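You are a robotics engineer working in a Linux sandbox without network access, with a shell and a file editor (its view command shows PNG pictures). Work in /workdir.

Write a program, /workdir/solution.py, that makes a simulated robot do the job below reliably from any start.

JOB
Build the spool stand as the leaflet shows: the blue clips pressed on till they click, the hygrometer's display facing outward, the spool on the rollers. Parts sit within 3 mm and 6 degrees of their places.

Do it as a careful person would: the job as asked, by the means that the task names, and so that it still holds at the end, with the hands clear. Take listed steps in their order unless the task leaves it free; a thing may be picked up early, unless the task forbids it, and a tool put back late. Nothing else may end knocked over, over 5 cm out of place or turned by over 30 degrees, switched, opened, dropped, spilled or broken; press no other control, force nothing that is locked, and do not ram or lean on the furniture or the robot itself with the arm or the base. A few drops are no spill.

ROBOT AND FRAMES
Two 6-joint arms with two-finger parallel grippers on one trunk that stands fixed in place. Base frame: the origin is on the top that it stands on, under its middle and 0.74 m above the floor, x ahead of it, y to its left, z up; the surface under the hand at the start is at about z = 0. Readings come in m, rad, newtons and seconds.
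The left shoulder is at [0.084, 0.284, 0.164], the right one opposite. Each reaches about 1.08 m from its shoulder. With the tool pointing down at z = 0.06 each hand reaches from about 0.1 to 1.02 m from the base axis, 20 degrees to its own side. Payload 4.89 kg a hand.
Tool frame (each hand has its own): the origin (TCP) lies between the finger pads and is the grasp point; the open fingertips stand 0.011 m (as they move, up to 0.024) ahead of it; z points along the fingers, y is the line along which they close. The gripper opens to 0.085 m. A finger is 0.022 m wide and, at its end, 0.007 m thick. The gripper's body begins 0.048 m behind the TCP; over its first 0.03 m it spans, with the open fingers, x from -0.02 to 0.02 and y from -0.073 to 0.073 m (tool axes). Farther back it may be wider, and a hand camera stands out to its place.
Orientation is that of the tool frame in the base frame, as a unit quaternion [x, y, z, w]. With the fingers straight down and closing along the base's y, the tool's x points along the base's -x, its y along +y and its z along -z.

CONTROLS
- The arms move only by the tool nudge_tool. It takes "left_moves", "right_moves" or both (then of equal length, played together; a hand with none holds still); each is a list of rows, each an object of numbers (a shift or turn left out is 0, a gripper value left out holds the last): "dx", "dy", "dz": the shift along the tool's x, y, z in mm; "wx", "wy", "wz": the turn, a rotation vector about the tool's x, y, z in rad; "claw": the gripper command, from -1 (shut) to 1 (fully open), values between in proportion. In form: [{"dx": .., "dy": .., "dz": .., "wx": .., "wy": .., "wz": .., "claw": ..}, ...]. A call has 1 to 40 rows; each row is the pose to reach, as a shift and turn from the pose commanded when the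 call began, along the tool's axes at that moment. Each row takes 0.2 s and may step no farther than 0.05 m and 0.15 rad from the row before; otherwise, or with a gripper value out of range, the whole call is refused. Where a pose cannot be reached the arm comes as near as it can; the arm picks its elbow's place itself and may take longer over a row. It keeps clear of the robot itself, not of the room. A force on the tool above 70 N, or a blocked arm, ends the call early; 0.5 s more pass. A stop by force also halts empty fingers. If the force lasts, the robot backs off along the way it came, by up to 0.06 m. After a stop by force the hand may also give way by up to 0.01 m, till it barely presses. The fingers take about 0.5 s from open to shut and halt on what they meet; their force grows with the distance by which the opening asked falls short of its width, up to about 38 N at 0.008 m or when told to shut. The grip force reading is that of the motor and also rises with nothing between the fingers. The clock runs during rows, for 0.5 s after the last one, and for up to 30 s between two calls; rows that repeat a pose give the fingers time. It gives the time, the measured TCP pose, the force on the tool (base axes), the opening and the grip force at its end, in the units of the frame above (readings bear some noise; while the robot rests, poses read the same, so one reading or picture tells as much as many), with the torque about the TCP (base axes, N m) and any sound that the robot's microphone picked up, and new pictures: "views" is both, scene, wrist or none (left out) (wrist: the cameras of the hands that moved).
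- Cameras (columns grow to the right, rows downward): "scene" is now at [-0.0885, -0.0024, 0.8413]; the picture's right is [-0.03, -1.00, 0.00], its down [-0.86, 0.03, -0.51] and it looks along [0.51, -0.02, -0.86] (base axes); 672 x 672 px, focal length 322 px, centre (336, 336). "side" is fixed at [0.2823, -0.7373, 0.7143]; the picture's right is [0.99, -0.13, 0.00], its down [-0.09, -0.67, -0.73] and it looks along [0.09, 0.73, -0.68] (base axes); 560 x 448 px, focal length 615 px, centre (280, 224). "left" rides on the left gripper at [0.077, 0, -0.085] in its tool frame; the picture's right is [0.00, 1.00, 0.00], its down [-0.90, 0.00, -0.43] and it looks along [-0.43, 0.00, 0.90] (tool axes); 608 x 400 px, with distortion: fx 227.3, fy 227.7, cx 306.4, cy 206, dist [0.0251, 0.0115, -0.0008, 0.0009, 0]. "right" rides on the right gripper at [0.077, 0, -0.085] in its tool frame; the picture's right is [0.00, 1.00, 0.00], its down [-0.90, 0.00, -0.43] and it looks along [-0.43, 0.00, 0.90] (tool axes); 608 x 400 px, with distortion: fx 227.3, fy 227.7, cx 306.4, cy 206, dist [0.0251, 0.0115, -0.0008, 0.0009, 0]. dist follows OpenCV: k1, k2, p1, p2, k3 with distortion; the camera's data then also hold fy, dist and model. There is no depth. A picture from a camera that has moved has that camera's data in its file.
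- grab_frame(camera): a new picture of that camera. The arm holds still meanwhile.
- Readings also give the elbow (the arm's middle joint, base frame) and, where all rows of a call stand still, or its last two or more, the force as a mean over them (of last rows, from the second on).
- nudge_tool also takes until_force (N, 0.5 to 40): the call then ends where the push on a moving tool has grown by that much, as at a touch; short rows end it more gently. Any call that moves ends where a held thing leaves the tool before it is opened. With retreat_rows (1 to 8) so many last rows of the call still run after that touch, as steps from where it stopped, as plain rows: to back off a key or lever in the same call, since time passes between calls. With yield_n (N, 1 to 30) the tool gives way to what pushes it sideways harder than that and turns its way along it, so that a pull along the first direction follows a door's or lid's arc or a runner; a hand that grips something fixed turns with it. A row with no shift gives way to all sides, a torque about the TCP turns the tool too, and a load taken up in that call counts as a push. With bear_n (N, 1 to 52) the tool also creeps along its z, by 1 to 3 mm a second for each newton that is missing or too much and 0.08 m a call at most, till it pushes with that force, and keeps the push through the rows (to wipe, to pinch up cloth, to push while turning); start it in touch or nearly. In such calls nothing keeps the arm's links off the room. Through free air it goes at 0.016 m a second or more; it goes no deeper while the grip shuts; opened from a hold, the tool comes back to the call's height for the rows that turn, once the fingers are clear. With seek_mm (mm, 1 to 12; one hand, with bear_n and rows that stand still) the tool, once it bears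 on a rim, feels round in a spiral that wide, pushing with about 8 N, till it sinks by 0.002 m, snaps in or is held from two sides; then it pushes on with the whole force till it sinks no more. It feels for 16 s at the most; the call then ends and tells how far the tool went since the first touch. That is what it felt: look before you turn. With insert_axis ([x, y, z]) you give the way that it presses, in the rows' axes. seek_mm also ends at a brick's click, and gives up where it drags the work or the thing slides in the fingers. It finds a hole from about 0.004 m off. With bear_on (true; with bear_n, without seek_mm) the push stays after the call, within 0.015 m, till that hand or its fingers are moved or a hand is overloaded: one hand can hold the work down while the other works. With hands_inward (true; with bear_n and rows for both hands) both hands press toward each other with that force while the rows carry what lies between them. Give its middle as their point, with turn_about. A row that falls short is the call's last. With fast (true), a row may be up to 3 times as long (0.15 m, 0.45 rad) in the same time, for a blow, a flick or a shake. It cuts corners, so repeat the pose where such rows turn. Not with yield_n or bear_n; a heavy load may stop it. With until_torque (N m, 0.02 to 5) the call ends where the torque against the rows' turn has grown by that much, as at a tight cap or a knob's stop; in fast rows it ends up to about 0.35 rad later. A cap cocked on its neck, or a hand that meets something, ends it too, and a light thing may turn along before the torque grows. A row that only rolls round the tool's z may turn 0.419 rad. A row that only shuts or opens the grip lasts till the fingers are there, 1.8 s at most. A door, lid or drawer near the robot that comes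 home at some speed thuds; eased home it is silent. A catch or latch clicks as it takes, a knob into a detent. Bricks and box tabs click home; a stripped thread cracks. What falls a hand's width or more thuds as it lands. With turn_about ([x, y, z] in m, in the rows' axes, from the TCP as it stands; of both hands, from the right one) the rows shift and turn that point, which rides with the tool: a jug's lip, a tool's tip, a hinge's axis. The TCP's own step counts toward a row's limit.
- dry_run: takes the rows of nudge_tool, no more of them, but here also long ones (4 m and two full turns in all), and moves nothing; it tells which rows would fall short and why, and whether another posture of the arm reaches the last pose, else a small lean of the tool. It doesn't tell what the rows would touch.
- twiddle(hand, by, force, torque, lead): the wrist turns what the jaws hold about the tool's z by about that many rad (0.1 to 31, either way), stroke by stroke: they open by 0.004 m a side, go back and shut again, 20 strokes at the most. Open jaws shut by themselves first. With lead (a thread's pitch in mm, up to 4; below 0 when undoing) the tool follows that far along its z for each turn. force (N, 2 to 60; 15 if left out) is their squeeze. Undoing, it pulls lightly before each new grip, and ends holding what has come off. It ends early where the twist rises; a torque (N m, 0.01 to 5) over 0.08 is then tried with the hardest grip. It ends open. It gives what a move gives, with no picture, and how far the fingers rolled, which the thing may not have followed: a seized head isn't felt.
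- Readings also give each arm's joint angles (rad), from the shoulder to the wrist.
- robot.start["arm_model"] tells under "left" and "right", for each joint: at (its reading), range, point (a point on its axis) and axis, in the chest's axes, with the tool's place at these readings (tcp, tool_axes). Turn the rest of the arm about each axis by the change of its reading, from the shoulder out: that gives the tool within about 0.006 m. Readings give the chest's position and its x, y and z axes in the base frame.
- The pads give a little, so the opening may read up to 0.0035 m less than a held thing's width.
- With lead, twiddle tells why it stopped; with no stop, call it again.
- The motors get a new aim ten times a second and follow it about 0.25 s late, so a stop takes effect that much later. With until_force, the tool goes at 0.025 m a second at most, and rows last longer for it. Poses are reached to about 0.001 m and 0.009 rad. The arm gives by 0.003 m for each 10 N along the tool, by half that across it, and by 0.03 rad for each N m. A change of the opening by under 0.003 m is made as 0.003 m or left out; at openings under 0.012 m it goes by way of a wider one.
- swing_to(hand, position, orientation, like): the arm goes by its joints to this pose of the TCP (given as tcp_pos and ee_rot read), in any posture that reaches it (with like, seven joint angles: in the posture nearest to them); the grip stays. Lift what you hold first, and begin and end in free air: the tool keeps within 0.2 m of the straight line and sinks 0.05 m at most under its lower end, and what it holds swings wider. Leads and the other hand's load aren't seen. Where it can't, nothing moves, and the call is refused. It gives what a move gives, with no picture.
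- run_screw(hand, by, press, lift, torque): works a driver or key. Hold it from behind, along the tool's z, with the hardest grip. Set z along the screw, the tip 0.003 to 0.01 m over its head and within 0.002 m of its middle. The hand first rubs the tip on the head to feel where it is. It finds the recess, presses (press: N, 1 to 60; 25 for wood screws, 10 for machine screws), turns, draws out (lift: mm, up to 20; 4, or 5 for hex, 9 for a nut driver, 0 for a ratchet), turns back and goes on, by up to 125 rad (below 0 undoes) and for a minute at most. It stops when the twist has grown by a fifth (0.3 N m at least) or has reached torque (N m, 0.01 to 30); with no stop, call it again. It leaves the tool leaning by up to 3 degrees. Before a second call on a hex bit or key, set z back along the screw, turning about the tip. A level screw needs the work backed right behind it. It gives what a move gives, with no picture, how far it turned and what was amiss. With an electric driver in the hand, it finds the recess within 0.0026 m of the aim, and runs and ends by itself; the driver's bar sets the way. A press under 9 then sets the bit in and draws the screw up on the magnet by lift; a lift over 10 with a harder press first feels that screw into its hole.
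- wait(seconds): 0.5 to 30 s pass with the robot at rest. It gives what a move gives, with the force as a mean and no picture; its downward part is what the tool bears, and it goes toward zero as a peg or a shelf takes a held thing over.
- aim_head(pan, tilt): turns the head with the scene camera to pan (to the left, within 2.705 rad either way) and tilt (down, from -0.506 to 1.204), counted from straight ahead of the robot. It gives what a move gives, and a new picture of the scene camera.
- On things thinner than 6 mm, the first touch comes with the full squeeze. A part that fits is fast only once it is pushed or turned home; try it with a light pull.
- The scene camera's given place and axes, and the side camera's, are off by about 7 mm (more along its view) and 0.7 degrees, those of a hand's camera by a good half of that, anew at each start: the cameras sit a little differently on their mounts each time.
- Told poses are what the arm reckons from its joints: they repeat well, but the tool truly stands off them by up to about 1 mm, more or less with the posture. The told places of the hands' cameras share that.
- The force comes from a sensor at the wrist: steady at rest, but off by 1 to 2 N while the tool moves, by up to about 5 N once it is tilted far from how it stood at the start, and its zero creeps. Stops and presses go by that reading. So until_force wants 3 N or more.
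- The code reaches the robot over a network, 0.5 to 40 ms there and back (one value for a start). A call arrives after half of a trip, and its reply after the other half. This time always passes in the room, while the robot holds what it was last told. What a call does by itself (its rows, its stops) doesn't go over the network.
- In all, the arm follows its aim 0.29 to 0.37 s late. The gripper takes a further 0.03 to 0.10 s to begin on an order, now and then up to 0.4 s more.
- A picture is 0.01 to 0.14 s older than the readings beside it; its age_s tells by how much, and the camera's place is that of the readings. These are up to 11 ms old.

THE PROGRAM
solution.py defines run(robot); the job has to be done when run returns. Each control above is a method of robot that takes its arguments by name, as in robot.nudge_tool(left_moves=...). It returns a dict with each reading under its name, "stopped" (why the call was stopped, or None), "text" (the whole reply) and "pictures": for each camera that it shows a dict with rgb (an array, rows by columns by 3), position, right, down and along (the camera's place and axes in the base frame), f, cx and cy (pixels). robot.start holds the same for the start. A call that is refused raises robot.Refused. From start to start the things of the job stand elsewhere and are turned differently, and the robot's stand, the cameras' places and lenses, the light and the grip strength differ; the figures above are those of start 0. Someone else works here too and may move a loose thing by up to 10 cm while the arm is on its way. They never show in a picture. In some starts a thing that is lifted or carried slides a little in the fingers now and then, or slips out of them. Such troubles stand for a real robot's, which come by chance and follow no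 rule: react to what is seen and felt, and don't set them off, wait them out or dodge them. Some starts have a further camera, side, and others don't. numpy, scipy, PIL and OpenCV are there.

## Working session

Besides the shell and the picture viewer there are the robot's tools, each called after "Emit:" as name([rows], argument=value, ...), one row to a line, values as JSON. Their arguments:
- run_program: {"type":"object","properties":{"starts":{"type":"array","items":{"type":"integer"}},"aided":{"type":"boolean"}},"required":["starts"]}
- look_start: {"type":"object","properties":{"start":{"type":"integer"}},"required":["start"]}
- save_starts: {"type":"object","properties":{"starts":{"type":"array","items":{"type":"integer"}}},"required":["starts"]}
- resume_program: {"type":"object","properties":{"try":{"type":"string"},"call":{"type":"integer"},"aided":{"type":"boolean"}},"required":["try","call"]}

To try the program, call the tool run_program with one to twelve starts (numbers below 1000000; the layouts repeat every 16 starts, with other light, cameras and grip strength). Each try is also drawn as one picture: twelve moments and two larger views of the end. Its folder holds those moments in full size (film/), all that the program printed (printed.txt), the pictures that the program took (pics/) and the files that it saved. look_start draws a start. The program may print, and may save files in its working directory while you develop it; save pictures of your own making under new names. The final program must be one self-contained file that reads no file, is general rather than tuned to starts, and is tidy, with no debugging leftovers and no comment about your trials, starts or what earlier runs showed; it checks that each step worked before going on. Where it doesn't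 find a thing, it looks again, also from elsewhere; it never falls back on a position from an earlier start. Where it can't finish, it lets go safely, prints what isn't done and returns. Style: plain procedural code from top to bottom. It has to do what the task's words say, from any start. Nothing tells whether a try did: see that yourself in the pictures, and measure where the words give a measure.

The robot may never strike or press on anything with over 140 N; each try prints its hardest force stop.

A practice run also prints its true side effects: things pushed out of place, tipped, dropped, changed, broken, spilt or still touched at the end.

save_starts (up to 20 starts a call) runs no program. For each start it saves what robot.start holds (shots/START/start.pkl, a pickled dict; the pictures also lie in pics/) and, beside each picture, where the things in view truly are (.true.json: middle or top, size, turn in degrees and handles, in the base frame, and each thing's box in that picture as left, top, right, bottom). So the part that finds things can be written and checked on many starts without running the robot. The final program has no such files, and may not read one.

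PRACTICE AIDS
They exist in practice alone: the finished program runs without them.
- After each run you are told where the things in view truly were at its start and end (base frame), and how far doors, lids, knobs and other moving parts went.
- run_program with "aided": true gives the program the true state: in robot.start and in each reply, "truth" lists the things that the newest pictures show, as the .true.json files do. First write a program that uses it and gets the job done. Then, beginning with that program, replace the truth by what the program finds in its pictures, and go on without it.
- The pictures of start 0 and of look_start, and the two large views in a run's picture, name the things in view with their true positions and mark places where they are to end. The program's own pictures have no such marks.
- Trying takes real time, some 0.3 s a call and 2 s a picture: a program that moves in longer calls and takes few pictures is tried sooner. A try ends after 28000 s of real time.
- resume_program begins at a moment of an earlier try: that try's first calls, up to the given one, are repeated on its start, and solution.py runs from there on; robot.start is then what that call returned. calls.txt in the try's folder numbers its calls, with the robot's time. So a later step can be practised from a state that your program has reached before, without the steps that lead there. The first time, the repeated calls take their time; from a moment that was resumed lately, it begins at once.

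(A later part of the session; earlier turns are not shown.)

```bash
cd /workdir && cat src/p0_head.py src/p1_shapes.py src/p2_arm.py src/p3_move.py
```

```text
"""Builds the spool stand of the leaflet: frames, rollers, clips, pod, hygrometer, eye, spool.

Lengths are in mm. A pose is a 4 x 4 matrix in the robot's base frame. Each part's own frame
has z up and x along the stand base, as the part sits in the finished stand.
"""
import itertools

import cv2
import numpy as np
from scipy.spatial.transform import Rotation

HANDS = ("left", "right")
SIDE = {"left": 1, "right": -1}
OTHER = {"left": "right", "right": "left"}
GOOD_FIT, SURE_FIT = 0.5, 0.7
MOST_TROUBLES = 20
X, Y, Z = np.eye(3)
STATE = {}
THINGS = []


class Trouble(Exception):
    """A step cannot go on as planned."""


def require(condition, problem):
    if not condition:
        raise Trouble(problem)


# ---------------------------------------------------------------- poses

def pose(place=(0, 0, 0), turn=(0, 0, 0)):
    T = np.eye(4)
    T[:3, :3] = cv2.Rodrigues(np.array(turn, float))[0]
    T[:3, 3] = place
    return T


def spin(axis, degrees):
    return pose(turn=np.radians(degrees) * np.asarray(axis))


def spin_about(point, axis, degrees):
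    return pose(point) @ spin(axis, degrees) @ pose(-np.asarray(point))


DOWN = spin(Y, 180)


def from_axes(place, y, z):
    T = pose(place)
    T[:3, :3] = np.column_stack([np.cross(y, z), y, z])
    return T


def inv(T):
    back = np.eye(4)
    back[:3, :3] = T[:3, :3].T
    back[:3, 3] = -T[:3, :3].T @ T[:3, 3]
    return back


def apply(T, points):
    return np.asarray(points) @ T[:3, :3].T + T[:3, 3]


def rotvec(T):
    return Rotation.from_matrix(T[:3, :3]).as_rotvec()


def raised(T, height):
    return pose(Z * height) @ T


def unit(v):
    return v / (np.linalg.norm(v, axis=-1, keepdims=True) + 1e-12)


def aligned(T, axis, direction, pivot=(0, 0, 0)):
    """Turns T about a point of its own, by the shortest way, till an axis of its own has this direction."""
    now, point = T[:3, :3] @ axis, apply(T, pivot)
    return pose(point, unit(np.cross(now, direction)) * np.arccos(np.clip(now @ direction, -1, 1))) @ pose(-point) @ T


def between(A, B, share):
    step = inv(A) @ B
    return A @ pose(step[:3, 3] * share, rotvec(step) * share)


def distance(A, B):
    return np.linalg.norm(A[:3, 3] - B[:3, 3])


def angle(A, B):
    return np.degrees(np.linalg.norm(rotvec(inv(A) @ B)))


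# ---------------------------------------------------------------- shapes

def prism(outline, y0, y1):
    """A convex piece: an outline in x and z, drawn out from y0 to y1."""
    ring = np.insert(np.array(outline, float), 1, 0, axis=1)
    sides = unit(np.cross(np.roll(ring, -1, axis=0) - ring, Y))
    sides *= np.sign(sides[0] @ (ring[0] - ring.mean(0)))
    planes = np.vstack([np.column_stack([sides, -np.sum(sides * ring, 1)]), [0, -1, 0, y0], [0, 1, 0, -y1]])
    corners = np.vstack([ring + y0 * Y, ring + y1 * Y])
    return {"corners": corners, "planes": planes, "low": corners.min(0), "high": corners.max(0)}


def block(length, width, z0, z1, x=0, y=0):
    return prism([(x - length / 2, z0), (x + length / 2, z0), (x + length / 2, z1), (x - length / 2, z1)], y - width / 2, y + width / 2)


def arc(radius, count, z=0, sweep=360):
    turns = np.radians(np.linspace(0, sweep, count, endpoint=sweep < 360))
    return list(zip(radius * np.cos(turns), z + radius * np.sin(turns)))


def depth_in(piece, points):
    """The points' signed distances from each face of a piece; all are negative inside it."""
    return points @ piece["planes"][:, :3].T + piece["planes"][:, 3]


def within(pieces, points):
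    return np.any([depth_in(piece, points).max(1) < 0 for piece in pieces], axis=0)


def edge_samples(a, b, first, second, step):
    """Rows of point, direction and the normals of the two faces that meet in the edge from a to b."""
    count = max(1, int(np.linalg.norm(b - a) / step))
    return [[a + (b - a) * (i + 0.5) / count, unit(b - a), first, second] for i in range(count)]


def outer_edges(pieces, step):
    rows = []
    for piece in pieces:
        near, far = np.split(piece["corners"], 2)
        sides = piece["planes"][:-2, :3]
        for i in range(len(near)):
            rows += edge_samples(near[i - 1], near[i], sides[i - 1], -Y, step)
            rows += edge_samples(far[i - 1], far[i], sides[i - 1], Y, step)
            rows += edge_samples(near[i], far[i], sides[i - 1], sides[i], step)
    rows = np.array(rows)
    point, _, first, second = rows.transpose(1, 0, 2)
    seam = within(pieces, point + 0.2 * first - 0.05 * second) | within(pieces, point + 0.2 * second - 0.05 * first)
    return rows[~seam]


def face_samples(pieces, low, high):
    """Rows of point and normal, spread over the outer faces."""
    points = np.random.default_rng(0).uniform(low, high, (500, 3))
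    rows = []
    for piece in pieces:
        depth = depth_in(piece, points)
        normal = piece["planes"][depth.argmax(1), :3]
        spots = points - normal * depth.max(1)[:, None]
        rows.append(np.stack([spots, normal], 1)[(depth.max(1) < 0) & ~within(pieces, spots + 0.2 * normal)])
    return np.vstack(rows)


def shape(pieces, colour=None, grain=2.5, panels=(), ups=(Z,), grips=(), **more):
    """Describes a kind of thing.

    grain is the step in which it is searched for. A panel (middle and two half sides) is a patch that stands
    out from its face: a lighter or darker shade, or a display. ups are its axes that may point up at rest. A grip is a closing axis, the width across
    it, the point that the pads should cover and a cost.
    """
    corners = np.vstack([piece["corners"] for piece in pieces])
    low, high = corners.min(0), corners.max(0)
    edges, faces, patches = [outer_edges(pieces, grain * 0.7)], face_samples(pieces, low, high), []
    for middle, u, v in np.array(panels, float):
        normal = unit(np.cross(u, v))
        loop = [middle + u + v, middle - u + v, middle - u - v, middle + u - v]
        edges += [edge_samples(loop[i - 1], loop[i], normal, normal, 2) for i in range(4) if more.get("sharp")]
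        patches += [[middle + a * u + b * v, normal] for a in np.linspace(-0.85, 0.85, 7) for b in np.linspace(-0.85, 0.85, 7)]
        if more.get("display"):
            faces = faces[np.any(abs(faces[:, 0] - middle) > abs(u + v) + 0.5, axis=1)]
    return dict(pieces=pieces, colour=colour, grain=grain, ups=ups, grips=grips, corners=corners, low=low, high=high,
                middle=(low + high) / 2, radius=np.linalg.norm(high - low) / 2, edges=np.vstack(edges),
                faces=faces, patches=np.array(patches), **more)


def frame_pieces():
    lobes = ([(58, 38.5), (58, 49), (53, 54), (47.2, 54), (47.2, 38.5)],
             [(47.2, 38.5), (47.2, 48), (44.2, 44.7), (44.2, 38.5)],
             [(32.8, 38.5), (32.8, 48), (35.8, 44.7), (35.8, 38.5)],
             [(16, 38.5), (27, 54), (32.8, 54), (32.8, 38.5)])
    return [block(116, 8, 0, 38.5)] + [prism([(s * x, z) for x, z in lobe], -4, 4) for lobe in lobes for s in (1, -1)]


def turned_pieces(count, *steps):
    """Discs along y, given as radius, start and end, with their mirror images."""
    spans = {(radius, *sorted((s * a, s * b))) for radius, a, b in steps for s in (1, -1)}
    return [prism(arc(radius, count), a, b) for radius, a, b in sorted(spans)]


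POCKETS = [(0, 34, 116.5, 8.5), (0, -34, 116.5, 8.5), (-96, 0, 28.5, 52.5), (91, -30, 48.5, 14.5), (96, 24, 12.5, 20.5)]
ALL_UPS = (Z, Y, X, -Z, -Y, -X)
KINDS = {
    "leaflet": shape([prism([(-96, 0), (96, 0), (39, 265)], -210, 210)], "white", 9, flat=True),
    "board": shape([block(204, 232, 0, 18)]),
    "eye rest": shape([block(50, 50, 0, 14)]),
    "spool rest": shape([block(112, 72, 0, 20)]),
    "base": shape([block(240.6, 96.6, 0, 15.4)], "grey", 5, flat=True, sharp=True, shade=-1,
                  panels=[((x, y, 15.4), (a / 2, 0, 0), (0, b / 2, 0)) for x, y, a, b in POCKETS],
                  hollows=[block(a, b, 6, 99, x, y) for x, y, a, b in POCKETS]),
    "frame": shape(frame_pieces(), "orange", ups=ALL_UPS, stands=6, grips=[(Y, 8, (0, 0, 27), 0), (Z, 38.5, (0, 0, 19.25), 20)]),
    "roller": shape(turned_pieces(24, (10.25, -25, 25), (12, 25, 29), (3.6, 29, 37.4)), "white", round=True, stands=14,
                    grips=[(X, 20.5, (0, 0, 0), 0)]),
    "clip": shape([block(21.8, 11.5, 0, 11.8), block(13.8, 7, -6.6, 0)], "blue", 1.5, ups=(Y, Z, X, -Z, -Y, -X),
                  grips=[(X, 22, (0, 0, 6), 0), (Y, 11.5, (0, 0, 6), 3), (Z, 18.5, (0, 0, 2.6), 8)]),
    "pod": shape([block(28, 52, 0, 44)], "green", 3, ups=ALL_UPS, shade=1,
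                 panels=[((s * 14, 0, 26.5), (0, s * 22, 0), (0, 0, 13.5)) for s in (1, -1)]
                 + [((0, s * 26, 26.5), (-s * 9.5, 0, 0), (0, 0, 13.5)) for s in (1, -1)],
                 grips=[(X, 28, (0, 0, 28), 0), (Y, 52, (0, 0, 28), 3), (Z, 44, (0, 0, 22), 3)]),
    "hygrometer": shape([block(48, 14, 0, 38)], "black", ups=ALL_UPS, sharp=True, display=True,
                        panels=[((0, -7, 23.7), (19.6, 0, 0), (0, 0, 10.3))],
                        grips=[(Y, 14, (0, 0, 26), 0), (X, 48, (0, 0, 26), 3), (Z, 38, (0, 0, 19), 3)]),
    "eye": shape([prism([(-10, 0), (10, 0)] + arc(10, 11, 58, 180), -6, 6)], "yellow", ups=(Z, Y, X, -Y, -X), stands=6,
                 grips=[(X, 20, (0, 0, 44), 0), (Y, 12, (0, 0, 44), 6)]),
    "spool": shape(turned_pieces(40, (58, -19, 19), (70, 19, 22)), "spool", 6, round=True, stands=14,
                   grips=[(Y, 44, (0, 0, 48), 0)]),
}

# The leaflet's steps: a kind of part, its place on the base, and how far above that place it meets the rim if it misses.
STEPS = ([("frame", pose((0, y, 6)), 10) for y in (34, -34)]
         + [("roller", pose((x, 0, 48)), 22) for x in (40, -40)]
         + [("clip", pose((x, y, 60)), 6.6) for y in (34, -34) for x in (40, -40)]
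         + [("pod", pose((-96, 0, 6)), 10), ("hygrometer", pose((91, -30, 6)), 10),
            ("eye", pose((96, 24, 6)) @ spin(Z, 90), 10), ("spool", pose((0, 0, 116.8)), 28)])


def middle_of(kind, T):
    return apply(T, KINDS[kind]["middle"])


def floor_of(kind, T):
    return apply(T, KINDS[kind]["corners"])[:, 2].min()


def up_of(T):
    return max(ALL_UPS, key=lambda axis: T[2, :3] @ axis)


def resting(kind, up, yaw, spot, floor=0):
    T = spin(Z, yaw) @ (DOWN if up[2] < 0 else aligned(np.eye(4), up, Z))
    return pose((*(spot[:2] - middle_of(kind, T)[:2]), floor - floor_of(kind, T))) @ T


def twins(kind, T):
    """The poses in which the part is the same as at T."""
    return [T] if kind == "hygrometer" else [T, T @ spin(Z, 180)]


def top_up(kind, T):
    """Rolls a round part's frame about its axis till its z is highest."""
    return T @ pose(turn=np.arctan2(T[2, 0], T[2, 2]) * Y) if KINDS[kind].get("round") else T


def add_thing(kind, T=None):
    THINGS.append({"kind": kind, "pose": T, "seat": None, "tried": [], "fell": False})
    return THINGS[-1]


def things(kind):
    return [thing for thing in THINGS if thing["kind"] == kind]


def others(*skip):
    """The things whose places are known, but for those given."""
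    return [thing for thing in THINGS if thing["pose"] is not None and not any(thing is one for one in skip)]


def loads():
    return [STATE["load", hand]["part"] for hand in HANDS if STATE["load", hand]]


def riders(thing):
    """The parts that are seated on a thing."""
    return [part for part in THINGS if thing["kind"] == "base" and part["seat"] is not None]


def set_pose(thing, T):
    thing["pose"] = T
    for part in riders(thing):
        part["pose"] = None if T is None else T @ part["seat"]


# ---------------------------------------------------------------- arms

UPPER_ARM, FOREARM, SHOULDER_OFFSET, WRIST_OFFSET, WRIST_LINK, TOOL_LENGTH = 425, 392, 138, 134, 100, 242
CAMERA_PLACE = np.array([77.0, 0.0, -85.0])
CAMERA_AXIS = unit(np.array([-0.43, 0.0, 0.903]))


def read_arms(start):
    """Takes each arm's foot and joint ranges from the start's arm model."""
    for hand in HANDS:
        model = start["arm_model"][hand]
        foot = np.array(start["chest position"]) + np.array(model["point"][0]) @ np.array(start["chest axes"])
        STATE["foot", hand] = 1000 * foot
        STATE["range", hand] = np.delete(np.array(model["range"]), 2, axis=0) + [0.08, -0.08]
        STATE["mount", hand], STATE["offset", hand], STATE["load", hand] = np.eye(4), np.zeros(3), None
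    note(start)
    for hand in HANDS:
        STATE["aim", hand] = STATE["tool", hand]


def note(reply):
    """Keeps the readings of a reply."""
    STATE["clicked"] = STATE.get("clicked") or "snap" in str(reply.get("heard"))
    for hand in HANDS:
        place = 1000 * np.array(reply[hand + "_tcp_pos"]) + STATE["offset", hand]
        STATE["tool", hand] = pose(place, Rotation.from_quat(reply[hand + "_ee_rot"]).as_rotvec())
        STATE["gap", hand] = 1000 * reply[hand + "_finger_gap"]
        STATE["force", hand] = np.array(reply[hand + "_force"])
        STATE["joints", hand] = np.delete(reply[hand + "_joint angles"], 2)
        if STATE["load", hand]:
            STATE["load", hand]["part"]["pose"] = STATE["tool", hand] @ STATE["load", hand]["held"]


def joints_for(hand, T):
    """The six joint angles that put the tool at T with the elbow up, or None."""
    s = SIDE[hand]
    wrist = T[:3, 3] - TOOL_LENGTH * T[:3, 2] - STATE["foot", hand]
    radius = np.hypot(wrist[0], wrist[1])
    if radius < WRIST_OFFSET + 15:
        return None
    heading = np.arctan2(wrist[1], wrist[0]) + s * np.arcsin(WRIST_OFFSET / radius)
    R = pose(turn=-heading * Z)[:3, :3] @ T[:3, :3]
    roll = np.arccos(np.clip(-s * R[1, 2], -1, 1))
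    pitch = np.arctan2(-R[0, 2], -R[2, 2])
    ahead = np.sqrt(radius ** 2 - WRIST_OFFSET ** 2) - WRIST_LINK * np.cos(pitch)
    up = wrist[2] + WRIST_LINK * np.sin(pitch)
    bend = (ahead ** 2 + up ** 2 - UPPER_ARM ** 2 - FOREARM ** 2) / (2 * UPPER_ARM * FOREARM)
    if abs(bend) > 0.96 or np.sin(roll) < 0.3:
        return None
    elbow = np.arccos(bend)
    shoulder = np.arctan2(ahead, up) - np.arctan2(FOREARM * np.sin(elbow), UPPER_ARM + FOREARM * np.cos(elbow))
    tool_x = (pose(turn=pitch * Y) @ pose(turn=s * roll * X))[:3, :3].T @ R[:, 0]
    q = np.array([-s * heading, shoulder, elbow, shoulder + elbow - pitch, roll, np.arctan2(tool_x[2], -tool_x[0])])
    limits = STATE["range", hand]
    return q if np.all((q > limits[:, 0]) & (q < limits[:, 1])) else None


def links(hand, q):
    """The frames of shoulder, upper arm, forearm, wrist and tool at joint angles q."""
    s = SIDE[hand]
    shoulder = pose(STATE["foot", hand], -s * q[0] * Z)
    upper = shoulder @ pose(turn=q[1] * Y)
    fore = upper @ pose(UPPER_ARM * Z, q[2] * Y)
    wrist = fore @ pose(FOREARM * Z, -q[3] * Y)
    flange = wrist @ pose((WRIST_LINK, -s * WRIST_OFFSET, 0), s * q[4] * X) @ pose(turn=q[5] * Y)
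    return shoulder, upper, fore, wrist, flange @ from_axes(-s * TOOL_LENGTH * Y, -s * Z, -s * Y)


def tool_at(hand, q):
    return links(hand, q)[-1]


def beads(a, b, radius):
    """Spheres (x, y, z, radius) that fill the capsule from a to b."""
    a, b = np.array(a, float), np.array(b, float)
    share = np.linspace(0, 1, 2 + int(np.linalg.norm(b - a) / (0.6 * radius)))[:, None]
    return np.column_stack([a + share * (b - a), np.full(len(share), radius)])


def moved(T, spheres):
    return np.column_stack([apply(T, spheres[:, :3]), spheres[:, 3]])


def link_spheres(s):
    side = -s * Y
    return (np.vstack([beads(-164 * Z, -90 * Z, 72), beads(-90 * Z, 10 * Z, 62), beads(0 * Z, 155 * side, 62)]),
            np.vstack([beads(SHOULDER_OFFSET * side, SHOULDER_OFFSET * side + UPPER_ARM * Z, 54),
                       beads(UPPER_ARM * Z, 150 * side + UPPER_ARM * Z, 62)]),
            np.vstack([beads(7 * side, 7 * side + FOREARM * Z, 44), beads(FOREARM * Z - 15 * side, FOREARM * Z + 90 * side, 42)]),
            beads(WRIST_OFFSET * side - 30 * X, WRIST_OFFSET * side + 70 * X, 42),
            beads(-(TOOL_LENGTH + 25) * Z, -150 * Z, 42))


LINK_SPHERES = {hand: link_spheres(SIDE[hand]) for hand in HANDS}
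HAND_SPHERES = np.vstack([beads(-150 * Z, -105 * Z, 40), beads((-18, -25, -82), (-18, 25, -82), 18),
                          beads((18, -25, -82), (18, 25, -82), 18), beads((0, -20, -69), (0, 20, -69), 21),
                          beads((82, -6, -95), (82, 6, -95), 27), beads((40, 0, -125), (75, 0, -110), 22),
                          beads((-30, -14, -98), (-30, 14, -98), 24), beads((-28, -14, -122), (-28, 14, -122), 26)])
POLE = np.vstack([beads((-25, 0, 0), (-25, 0, 30), 55), beads((-25, 0, 60), (-190, 0, 850), 25)])


def tip_depth(gap):
    """How far the fingertips stand ahead of the TCP at this opening."""
    return np.sqrt(57 ** 2 - (gap / 2 - 5.3) ** 2) - 32.3


def finger_spheres(gap):
    key = "fingers", round(gap)
    if key not in STATE:
        tip, half = tip_depth(gap), gap / 2
        pad = [(x, y, z, 0.3) for x in np.linspace(-10.7, 10.7, 7) for y in (0.3, 3.5, 6.7) for z in (-0.3, -3, -6, -10, -15, -21, -28, -37)]
        one = np.vstack([pad, beads((0, 7, -11), (0, 9, -36), 5), beads((-6, 12, -44), (6, 12, -44), 9),
                         beads((-11, 28, -48), (11, 28, -48), 9)]) + [0, half, tip, 0]
        for x in (-10, 10):
            one = np.vstack([one, beads((x, half + 28, tip - 50), (x, 55, -80), 10), beads((x, half + 11, tip - 48), (x, 16, -75), 9)])
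        STATE[key] = np.vstack([one, one * [1, -1, 1, 1]])
    return STATE[key]


def arm_spheres(hand, q):
    """One array of spheres for each link, from the foot to the gripper's body and camera."""
    frames = links(hand, q)
    return [moved(T, spheres) for T, spheres in zip(frames, LINK_SPHERES[hand])] + [moved(frames[-1], HAND_SPHERES)]


def sphere_gap(a, b):
    square = (a[:, :3] ** 2).sum(1)[:, None] + (b[:, :3] ** 2).sum(1) - 2 * a[:, :3] @ b[:, :3].T
    return (np.sqrt(np.maximum(square, 0)) - a[:, 3:] - b[:, 3]).min()


# ---------------------------------------------------------------- room to move

FAR, WALL, OPEN = 40, 740, 85


def box_gap(box, points):
    """The points' distances from a box, below 0 inside it."""
    out = np.maximum(box["low"] - points, points - box["high"])
    return np.linalg.norm(np.maximum(out, 0), axis=1) + np.minimum(out.max(1), 0)


def gap_to(kind, T, spheres):
    """The least distance from the spheres to a thing at T, FAR at the most."""
    local = (spheres[:, :3] - T[:3, 3]) @ T[:3, :3]
    near = box_gap(KINDS[kind], local) - spheres[:, 3] < FAR
    if not near.any():
        return FAR
    local, radii = local[near], spheres[near, 3]
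    gaps = np.min([np.maximum(depth_in(piece, local).max(1), box_gap(piece, local)) for piece in KINDS[kind]["pieces"]], axis=0)
    gaps = np.max([gaps] + [-depth_in(hollow, local).max(1) for hollow in KINDS[kind].get("hollows", ())], axis=0)
    return min(FAR, (gaps - radii).min())


def room(hand, T, fingers, idle, obstacles):
    """With the tool at T: the gaps to the things, to the table and to the robot itself, all below 0 if out of reach.

    fingers are spheres in the tool's frame, and idle are the joint angles of the other arm.
    """
    q = joints_for(hand, T)
    if q is None:
        return np.full(3, -99.0)
    shoulder, upper, fore, wrist, flange, body = arm_spheres(hand, q)
    fingers = moved(T, fingers)
    end = np.vstack([flange, body, fingers[fingers[:, 3] > 8], fingers[::25]])
    key = "idle", hand, *np.round(idle, 2)
    if key not in STATE:
        spread = finger_spheres(OPEN)
        STATE[key] = np.vstack([POLE, *arm_spheres(OTHER[hand], idle), moved(tool_at(OTHER[hand], idle), spread[spread[:, 3] > 4])])
    robot = min(sphere_gap(np.vstack([wrist, end]), np.vstack([shoulder, upper])), sphere_gap(body, fore),
                sphere_gap(np.vstack([upper, fore, wrist, end]), STATE[key]))
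    spheres = np.vstack([np.vstack([upper, fore, wrist, flange]) + [0, 0, 0, 10], body + [0, 0, 0, 4], fingers])
    near = min([WALL - (spheres[:, 0] + spheres[:, 3]).max(), FAR] + [gap_to(one["kind"], one["pose"], spheres) for one in obstacles])
    return np.array([near, (spheres[:, 2] - spheres[:, 3]).min(), robot - 26])


def skin_spheres(kind):
    points = np.vstack([KINDS[kind]["edges"][::4, 0], KINDS[kind]["faces"][::3, 0]])
    return np.column_stack([points, np.ones(len(points))])


def grip_spheres(gap, kind, held):
    """Spheres in the tool's frame for the fingers and the part that they hold."""
    return np.vstack([finger_spheres(gap), moved(held, skin_spheres(kind))])


def as_things_are(hand, gap):
    """The last three arguments of room for the hand with what it holds, the other arm being where it is."""
    load = STATE["load", hand]
    spheres = grip_spheres(STATE["gap", hand], load["part"]["kind"], load["held"]) if load else finger_spheres(gap)
    return spheres, STATE["joints", OTHER[hand]], others(load and load["part"])


def room_now(hand, T, gap=OPEN):
    return room(hand, T, *as_things_are(hand, gap))


# ---------------------------------------------------------------- moving

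def rows_for(hand, poses, gap=None):
    """The poses as shifts and turns from the commanded pose; the turns run on past a half turn."""
    rows, last = [], np.zeros(3)
    for T in poses:
        step = inv(STATE["aim", hand]) @ T
        turn = rotvec(step)
        last = min((turn, turn - 2 * np.pi * unit(turn)), key=lambda choice: np.linalg.norm(choice - last))
        rows.append(dict(zip(("dx", "dy", "dz", "wx", "wy", "wz"), map(float, [*step[:3, 3], *last]))))
        if gap is not None:
            rows[-1]["claw"] = float(np.clip(2 * gap / OPEN - 1, -1, 1))
    return {hand + "_moves": rows}


def send(hand, poses, gap=None, pressing=False, **options):
    """One call that moves a hand through the poses. It keeps track of the commanded pose and of the load."""
    try:
        reply = STATE["robot"].nudge_tool(**rows_for(hand, poses, gap), **options)
    except STATE["robot"].Refused as refusal:
        raise Trouble(f"a move was refused: {refusal}")
    note(reply)
    tool, load = STATE["tool", hand], STATE["load", hand]
    aim = min(poses, key=lambda T: distance(T, tool) + angle(T, tool)) if reply["stopped"] else poses[-1]
    lead = inv(tool) @ aim
    STATE["aim", hand] = aim if pressing and not reply["stopped"] else tool @ pose(lead[:3, 3].clip(-0.55, 0.55), rotvec(lead).clip(-0.005, 0.005))
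    if load and STATE["gap", hand] < load["width"] - 5:
        STATE["load", hand], load["part"]["fell"] = None, True
        lose(load["part"])
        raise Trouble(f"the {load['part']['kind']} left the fingers")
    return reply


def lose(thing):
    thing["last"], thing["seat"] = middle_of(thing["kind"], thing["pose"]), None
    set_pose(thing, None)


def straight(A, B, step=35):
    count = int(np.ceil(max(distance(A, B) / step, angle(A, B) / 7)))
    return [between(A, B, (i + 1) / count) for i in range(count)]


def sweep(hand, A, B):
    """The poses on the way from A to B by the joints, or None."""
    a, b = joints_for(hand, A), joints_for(hand, B)
    if a is None or b is None:
        return None
    rough = [tool_at(hand, q) for q in np.linspace(a, b, 9)]
    count = int(np.ceil(8 * max(max(distance(*pair) / 35, angle(*pair) / 7) for pair in zip(rough, rough[1:]))))
    return [tool_at(hand, q) for q in np.linspace(a, b, count + 1)[1:]]


def follow(hand, poses, gap=None, **options):
    """Moves through the poses and comes to rest. Tells whether the hand got through unhindered."""
    poses = poses + [poses[-1] if poses else STATE["aim", hand]] * 2
    while poses:
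        count = len(list(itertools.takewhile(lambda T: angle(STATE["aim", hand], T) < 100, poses[:40])))
        if send(hand, poses[:count], gap, **options)["stopped"] or distance(STATE["tool", hand], poses[count - 1]) > 8:
            return False
        poses = poses[count:]
    return True


def slide(hand, T, step=12, gap=None, **options):
    return follow(hand, straight(STATE["aim", hand], T, step), gap, **options)


def set_gap(hand, gap):
    send(hand, [STATE["aim", hand]] * 3, gap)


def reachable(hand, poses):
    """Asks the robot whether its arm can pass through the poses."""
    fewer = poses[::-1 - len(poses) // 40][::-1]
    try:
        return not poses or "fall short" not in STATE["robot"].dry_run(**rows_for(hand, fewer))["text"]
    except STATE["robot"].Refused:
        return False


def round_the_base(poses, laps):
    """Bends a path so that the fingertips run level and beside the base, and come over it only from its nearer long side."""
    base, tip, half = things("base")[0]["pose"], pose(22 * Z), np.array([150, 75, 1])
    ends = [apply(inv(base) @ T, 22 * Z) / half for T in (poses[0], poses[-1])]
    first, last = (complex(x, y if max(abs(x), abs(y)) > 1 else np.copysign(1, y)) for x, y, _ in ends)
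    turn = np.log(last / first)
    curve = first * np.exp(np.linspace(0, turn - 2j * np.pi * laps * np.sign(turn.imag), len(poses)))
    curve /= np.maximum(abs(curve.real), abs(curve.imag)).clip(max=1)
    places = apply(base, half * np.column_stack([curve.real, curve.imag, np.linspace(ends[0][2], ends[1][2], len(poses))]))
    stops = poses[:1] + [pose(place, rotvec(T)) @ inv(tip) for place, T in zip(places, poses)] + poses[-1:]
    return sum((straight(*pair, 40) for pair in zip(stops, stops[1:]) if distance(*pair) + angle(*pair) > 0.1), [])


def ways_to(hand, A, B):
    """Paths from A to B, the best first, each as its rise, its crossing and its descent.

    A clip is not carried over the stand if that can be helped: the fingers could not get it out from under a roller.
    """
    if distance(A, B) < 60 and angle(A, B) < 25:
        yield straight(A, B, 15), [], []
    for laps, height in itertools.product((0, 1), (120, 160, 220)) if "clip" in [part["kind"] for part in loads()] else ():
        a, b = (raised(T, max(0, height - T[2, 3])) for T in (A, B))
        crossing = sweep(hand, a, b)
        if crossing:
            yield straight(A, a, 25), round_the_base([a] + crossing, laps), straight(b, B, 25)
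    rng = np.random.default_rng(STATE.get("troubles", 0))
    middles = [[]] + [[pose((rng.uniform(300, 520), SIDE[hand] * rng.uniform(-150, 450), rng.uniform(190, 420)))
                       @ spin(Z, rng.uniform(-120, 120)) @ DOWN] for _ in range(25)]
    for middle in middles:
        for height in (0, 120, 160, 200, 250, 320) if not middle else (0, 160, 260):
            stops = [raised(A, max(0, height - A[2, 3]))] + middle + [raised(B, max(0, height - B[2, 3]))]
            legs = [sweep(hand, *pair) for pair in zip(stops, stops[1:])]
            if None not in legs:
                yield straight(A, stops[0], 25), sum(legs, []), straight(stops[-1], B, 25)


def clear_ways(hand, A, B, *setting):
    """The paths from A to B that keep clear of everything and cross above the small things."""
    need = np.minimum(np.minimum(room(hand, A, *setting), room(hand, B, *setting)) - 1, [12, 10, 12])
    above = np.maximum(need, [need[0], 80 if distance(A, B) > 60 else 0, need[2]])
    for rise, crossing, descent in ways_to(hand, A, B):
        if (all(np.all(room(hand, T, *setting) >= above) for T in crossing[2:-2][::-1])
                and all(np.all(room(hand, T, *setting) >= need) for T in rise + crossing[:2] + crossing[2:][-2:] + descent)):
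            yield rise + crossing + descent


def travel(hand, T, gap=OPEN):
    """Takes the hand to T by a clear path. Tells whether there was one."""
    for way in itertools.islice(clear_ways(hand, STATE["aim", hand], T, *as_things_are(hand, gap)), 8):
        if reachable(hand, way):
            require(follow(hand, way, None if STATE["load", hand] else gap), f"the {hand} hand was held up on its way")
            return True
    return False


def parked(hand, choice=0):
    """Where an idle hand waits: out to the side, or high up ahead."""
    s = SIDE[hand]
    return [pose((250, s * 760, 330)) @ spin(Z, s * 80) @ DOWN, pose((470, s * 330, 640)) @ DOWN][choice]


def step_aside(hand, choice=0):
    return distance(STATE["tool", hand], parked(hand, choice)) < 10 or travel(hand, parked(hand, choice))


def take_turn(hand, choice=0):
    """Gets the other hand out of this one's way. This one steps aside first if it has to."""
    idle = OTHER[hand]
    require(step_aside(idle, choice) or step_aside(hand) and step_aside(idle, choice), f"the {idle} hand cannot get out of the way")
```

```bash
cd /workdir && cat src/p5_look.py src/p6_plan.py
```

```text
# ---------------------------------------------------------------- looking

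def look(hand):
    return view_of(hand, STATE["robot"].grab_frame(camera=hand)["pictures"][hand])


def viewpoints(hand, spot, reach, earlier, side):
    """Tool poses from which the camera sees the spot freely, unlike the earlier views, the best first.

    side is the direction from which the spot is best seen, or zero.
    """
    options = []
    for heading, slant, roll, farther in itertools.product(range(0, 360, 30), (25, 40, 52), (0, -60, 60), (1, 1.3, 1.8)):
        towards = spin(Z, heading) @ spin(Y, -slant) @ DOWN @ spin(Z, roll)
        T = pose(spot) @ towards @ pose(-reach * farther * Z) @ inv(aligned(pose(CAMERA_PLACE), Z, CAMERA_AXIS))
        q = joints_for(hand, T)
        if q is not None:
            alike = sum(max(0, towards[:3, 2] @ unit(spot - camera(view)[:3, 3]) - 0.72) for view in earlier)
            effort = 0.5 * abs(q - STATE["joints", hand]).max() + abs(slant - 33) / 12 + abs(roll) / 50 + 5 * farther
            options.append((effort + 25 * alike + 12 * towards[:3, 2] @ side, T))
    for _, T in sorted(options, key=lambda option: option[0]):
        eye = apply(T, CAMERA_PLACE)
        arms = np.vstack(arm_spheres(hand, joints_for(hand, T))[:3] + arm_spheres(OTHER[hand], STATE["joints", OTHER[hand]]))
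        tall = [one for one in others() if np.linalg.norm(middle_of(one["kind"], one["pose"]) - spot) > 25 and one["kind"] != "base"]
        if (np.all(room_now(hand, T) > [22, 40, 12])
                and sphere_gap(beads(eye, spot, 20), arms) > 0
                and not any(hidden(eye, spot[None] + 5 * Z, one["kind"], one["pose"])[0] for one in tall)):
            yield T


def look_at(hand, spots, reach, side=np.zeros(3)):
    """A picture of each spot, each from another side."""
    views = []
    for spot in spots:
        choices = itertools.islice(viewpoints(hand, spot, reach, views, side), 3)
        if any(travel(hand, T) for T in choices):
            views.append(look(hand))
    return views


def hand_for(spot):
    """The hand that looks at a spot: the one with a load, else the one on its side or the one that is out already."""
    out = [hand for hand in HANDS if STATE["load", hand]]
    out = out or [hand for hand in HANDS if abs(STATE["tool", hand][1, 3]) < 600 and SIDE[hand] * spot[1] > -150]
    hand = out[0] if len(out) == 1 else "left" if spot[1] > 0 else "right"
    take_turn(hand)
    return hand


def overview(hand, round_):
    """Pictures of the hand's half of the table from high up; each round takes them from other places."""
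    take_turn(hand)
    views, s = [], SIDE[hand]
    for x, y, yaw in ((380, 400, -80), (330, 250, -130), (400, 40, 0), (430, 300, 0), (320, 150, 130)):
        T = pose((x + 25 * (round_ % 3), s * (y + 40 * (round_ % 2)), 300)) @ spin(Z, s * (yaw + 35 * (round_ % 4))) @ DOWN
        if np.all(room_now(hand, T) > 5) and travel(hand, T):
            views.append(look(hand))
    return views


def calibrate(hand, base):
    """Finds how the hand's camera is mounted from pictures of the base's pockets."""
    take_turn(hand)
    first = not any(("calibrated", one) in STATE for one in HANDS)
    spots = [apply(base["pose"], (x, 0, 16)) for x in (0, -50, 50)]
    views = look_at(hand, spots, 230) + look_at(hand, spots, 160)
    T = base["pose"]
    for reaches in ((12, 8, 5), (5, 3, 2), (2, 1.5, 1.5)):
        T = right_way_round(base, T, views)
        T = refine(base, T, views, (10, 10, 0.01, 0.01, 0.01, 5) if first else (0.5, 0.5, 0.01, 0.01, 0.01, 1), reaches, calibrate=True)
    if len(views) < 5 or min(agreement(base, T, [view]) for view in views) < GOOD_FIT:
        STATE["mount", hand], STATE["offset", hand] = np.eye(4), np.zeros(3)
        return None
    STATE["calibrated", hand] = True
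    set_pose(base, T)
    set_gap(hand, OPEN)
    return views


def find_all(wanted, views):
    """Finds things as they are laid out at the start, and takes more pictures while any is missing."""
    for round_ in range(1, 5):
        for thing in wanted:
            if thing["pose"] is None and not detect(thing, views, as_laid_out=True) and round_ > 1:
                detect(thing, views)
        missing = [thing["kind"] for thing in wanted if thing["pose"] is None]
        if not missing:
            return
        views[:] = overview("left", round_) + overview("right", round_)
    raise Trouble("could not find: " + ", ".join(missing))


def add_rests():
    """Notes the wooden board and rests, by the parts that stand on them."""
    frames, rollers = (np.mean([part["pose"][:2, 3] for part in things(kind)], axis=0) for kind in ("frame", "roller"))
    if abs(np.linalg.norm(frames - rollers) - 93) < 6:
        along = unit(np.append(frames - rollers, 0))
        add_thing("board", from_axes(np.append(rollers, 0) + 18 * along, along, Z))
    for part in things("eye") + things("spool"):
        if floor_of(part["kind"], part["pose"]) > 2.5:
            yaw = np.degrees(np.arctan2(part["pose"][1, 0], part["pose"][0, 0]))
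            add_thing(part["kind"] + " rest", resting(part["kind"] + " rest", Z, yaw, part["pose"][:2, 3]))


def survey():
    """Finds everything on the table and calibrates both hand cameras on the way."""
    views = overview("left", 0) + overview("right", 0)
    find_all([add_thing(kind) for kind in ("leaflet", "spool", "base")], views)
    base = things("base")[0]
    for hand in ("right", "left"):
        for round_ in range(1, 4):
            if calibrate(hand, base):
                break
            lose(base)
            views[:] = overview("left", round_) + overview("right", round_)
            find_all([base], views)
        require(("calibrated", hand) in STATE, f"the {hand} camera could not be calibrated on the base")
    for thing in things("leaflet") + things("spool"):
        set_pose(thing, best_pose(thing, views, [thing["pose"]])[0])
    find_all([add_thing(kind) for kind, _, _ in STEPS[:-1]], views)
    add_rests()


def search(thing):
    """Finds a thing that is not where it was: first around that place, then all over the table."""
    kind, spot = KINDS[thing["kind"]], np.append(thing["last"][:2], 20)
    for round_ in range(5):
        if round_ < 2:
            views = look_at(hand_for(spot), [spot] * 4, 200 + 80 * round_ + kind["radius"])
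        else:
            views = overview("left", round_) + overview("right", round_)
        if detect(thing, views):
            return
    raise Trouble(f"the {thing['kind']} cannot be found")


def close_views(name, T, count):
    """Pictures of a thing at T from near by and from several sides; of a display, from the front."""
    spot, reach = middle_of(name, T), 150 + KINDS[name]["radius"] / 2
    side = -T[:3, 1] * [1, 1, 0] * KINDS[name].get("display", 0)
    hand = hand_for(spot)
    views = look_at(hand, [spot] * count, reach, side)
    if len(views) < 2 and not loads():
        take_turn(OTHER[hand])
        views += look_at(OTHER[hand], [spot] * 2, reach, side)
    require(views, f"no camera gets a view of the {name}")
    return views


def inspect(thing):
    """Looks closely at a thing from two sides, notes its pose and gives the pictures."""
    name = thing["kind"]
    for attempt in range(3):
        if thing["pose"] is None:
            search(thing)
        T, spot = thing["pose"], middle_of(name, thing["pose"])
        views = close_views(name, T, 2 + attempt)
        votes = [evidence(view, thing) for view in views]
        T, score = best_pose(thing, views, [T] + rough_poses(thing, views, votes, spot, [up_of(T)], [floor_of(name, T)]))
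        if score < SURE_FIT:
            T, score = best_pose(thing, views, [T] + rough_poses(thing, views, votes, spot, KINDS[name]["ups"], floors_at(thing, spot)))
        if score > GOOD_FIT:
            set_pose(thing, T)
            return views
        lose(thing)
    raise Trouble(f"the {name} cannot be made out")


def is_gone(thing, views):
    """Whether the pictures show the thing's place without the thing."""
    faces, T = KINDS[thing["kind"]]["faces"], thing["pose"]
    showing = [view for view in views if len(face_pixels(view, thing, T, faces)) > 0.15 * len(faces)]
    return bool(showing) and agreement(thing, refine(thing, T, showing, (2, 2, 1, 0.01, 0.01, 3), (5, 3, 2)), showing) < 0.25


def check_around(spot, views):
    """Finds again any loose thing near the spot that the pictures show to be gone."""
    for thing in others(*loads()):
        loose = KINDS[thing["kind"]]["colour"] and thing["kind"] != "leaflet" and thing["seat"] is None
        if loose and gap_to(thing["kind"], thing["pose"], np.array([[*spot, 200]])) < 0 and is_gone(thing, views):
            inspect(thing)


# ---------------------------------------------------------------- choosing grasps

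HOVER, MOST_LEAN = 60, 62
LEAST_ROOM, AMPLE_ROOM = np.array([0.6, 0.7, 2]), np.array([4, 2, 16])


def grasps(kind):
    """The ways to hold a part, each with the tool's pose in the part's frame."""
    if ("grasps", kind) not in STATE:
        STATE["grasps", kind] = [
            {"tool": spin_about(point, axis, quarter + degrees) @ from_axes(point, side * axis, np.roll(axis, 1))
             @ pose((aside, 0, ahead - tip_depth(width))), "axis": axis, "point": point, "width": width,
             "opening": width + spare, "cost": cost + 2 * (7 - ahead) + abs(aside) + (14 - spare)}
            for (axis, width, point, cost), quarter, degrees, side, (ahead, aside), spare in itertools.product(
                KINDS[kind]["grips"], (0, 90, 180, 270), (0, 10, 20, 30, 38, 45, 52, 60, 70, 80), (1, -1),
                ((7, 0), (4, 0), (1.5, 6), (1.5, -6), (1, 8.5), (1, -8.5), (-3.4, 0), (-4.4, 0)), (14, 8))]
    return STATE["grasps", kind]


def lean(T):
    return np.degrees(np.arccos(np.clip(-T[2, 2], -1, 1)))


def tightness(hand, idle, part, T, held, width, opening, slack=0):
    """What the lack of room costs where the hand takes or leaves a part at T; infinite if there is too little."""
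    tool, around = T @ inv(held), others(part)
    least = room(hand, tool, finger_spheres(width), idle, around)
    for height in (0, 12, 30, HOVER):
        if np.any(least < LEAST_ROOM - slack):
            break
        least = np.minimum(least, room(hand, raised(tool, height), finger_spheres(opening), idle, around + [{**part, "pose": T}]))
    return np.inf if np.any(least < LEAST_ROOM - slack) else np.maximum(AMPLE_ROOM - least, 0) @ [2, 3, 1]


def handy(part, T, grasp):
    """A quick test of a grasp with the part at T: the tool does not lean too far, and the hand is clear of table and things."""
    tool = T @ grasp["tool"]
    if lean(tool) > MOST_LEAN:
        return False
    spheres = moved(tool, np.vstack([finger_spheres(grasp["width"]), HAND_SPHERES]))
    return (spheres[:, 2] - spheres[:, 3]).min() > 0.7 and all(gap_to(one["kind"], one["pose"], spheres) > 0.6 for one in others(part))


def connected(hand, park, part, grasp, source, target):
    """Whether the hand has a clear way to the part at the source pose, and on with it to the target."""
    start, idle = parked(hand) if park else STATE["aim", hand], joints_for(OTHER[hand], parked(OTHER[hand], park))
    first, second = raised(source @ grasp["tool"], HOVER), raised(target @ grasp["tool"], 35)
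    loaded = grip_spheres(grasp["width"], part["kind"], inv(grasp["tool"]))
    return (next(clear_ways(hand, start, first, finger_spheres(grasp["opening"]), idle, others(part) + [{**part, "pose": source}]), None) is not None
            and next(clear_ways(hand, first, second, loaded, idle, others(part)), None) is not None)


def repeating(part, hand, grasp, source):
    """What it costs that grasps like this one were tried before; infinite after two tries in this very place."""
    T = source @ grasp["tool"]
    alike = [U for used, tool, U in part["tried"] if used == hand and angle(tool, grasp["tool"]) < 45]
    return np.inf if sum(distance(T, U) < 25 and angle(T, U) < 25 for U in alike) > 1 else 10 * len(alike)


def plan_move(part, source, targets):
    """The best hand and grasp that take a part from the source pose to one of the targets, or None."""
    options, targets = [], [raised(target, 1.2) for target in targets]
    for grasp in grasps(part["kind"]):
        fitting = [i for i, target in enumerate(targets) if max(lean(source @ grasp["tool"]), lean(target @ grasp["tool"])) < MOST_LEAN]
        for index in fitting if fitting and handy(part, source, grasp) else ():
            leans = np.array([lean(source @ grasp["tool"]), lean(targets[index] @ grasp["tool"])])
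            for hand, park in itertools.product(HANDS, (0, 1)):
                waiting = distance(STATE["tool", hand], parked(hand)) < 10
                options.append((grasp["cost"] + leans @ leans / 100 + 8 * park + 3 * waiting, grasp, index, hand, park))
    best, blocked = {"cost": np.inf}, []
    for cost, grasp, index, hand, park in sorted(options, key=lambda option: option[0]):
        ends = [joints_for(hand, T @ grasp["tool"]) for T in (source, targets[index])] if cost < best["cost"] else [None]
        if any(q is None for q in ends) or blocked.count((hand, park)) > 5 or not handy(part, targets[index], grasp):
            continue
        cost += abs(ends[0] - ends[1]).max() + repeating(part, hand, grasp, source)
        idle = joints_for(OTHER[hand], parked(OTHER[hand], park))
        for T, opening in ((source, grasp["opening"]), (targets[index], grasp["width"] + 8)):
            if cost < best["cost"]:
                cost += tightness(hand, idle, part, T, inv(grasp["tool"]), grasp["width"], opening)
        if cost < best["cost"] and connected(hand, park, part, grasp, source, targets[index]):
            best = {"cost": cost, "grasp": grasp, "index": index, "hand": hand, "park": park}
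        elif cost < best["cost"]:
            blocked.append((hand, park))
    return best if "hand" in best else None


def free_spots(part):
    """The three roomiest bare spots of the table in front of the robot, well apart."""
    spots = np.mgrid[180:521:20, -460:521:20, 10:11].reshape(3, -1).T
    gaps = np.min([box_gap(KINDS[other["kind"]], apply(inv(other["pose"]), spots)) for other in others(part)], axis=0)
    chosen = []
    for index in np.argsort(0.12 * np.linalg.norm((spots - [350, 0, 0]) * [2, 1, 0], axis=1) - np.minimum(gaps, 130)):
        if gaps[index] > KINDS[part["kind"]]["radius"] + 12 and all(np.linalg.norm(spots[index] - spot) > 120 for spot in chosen):
            chosen.append(spots[index])
    return chosen[:3]


def plan_detour(part, targets):
    """A move to a resting pose from which the part can be seated, or else one that at least turns it over."""
    name, now, second_best = part["kind"], up_of(part["pose"]), (None, None)
    for spot, up in itertools.product(free_spots(part), KINDS[name]["ups"]):
        rests = [resting(name, up, yaw, spot) for yaw in range(0, 360, 45)]
        while rests and up[2] != -1 and (name, up[2]) != ("clip", 1):
            plan = plan_move(part, part["pose"], rests)
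            if plan is None:
                break
            rest = rests.pop(plan["index"])
            if plan_move(part, rest, targets):
                return plan, rest
            if second_best[0] is None and up @ now < 1:
                second_best = plan, rest
    return second_best
```

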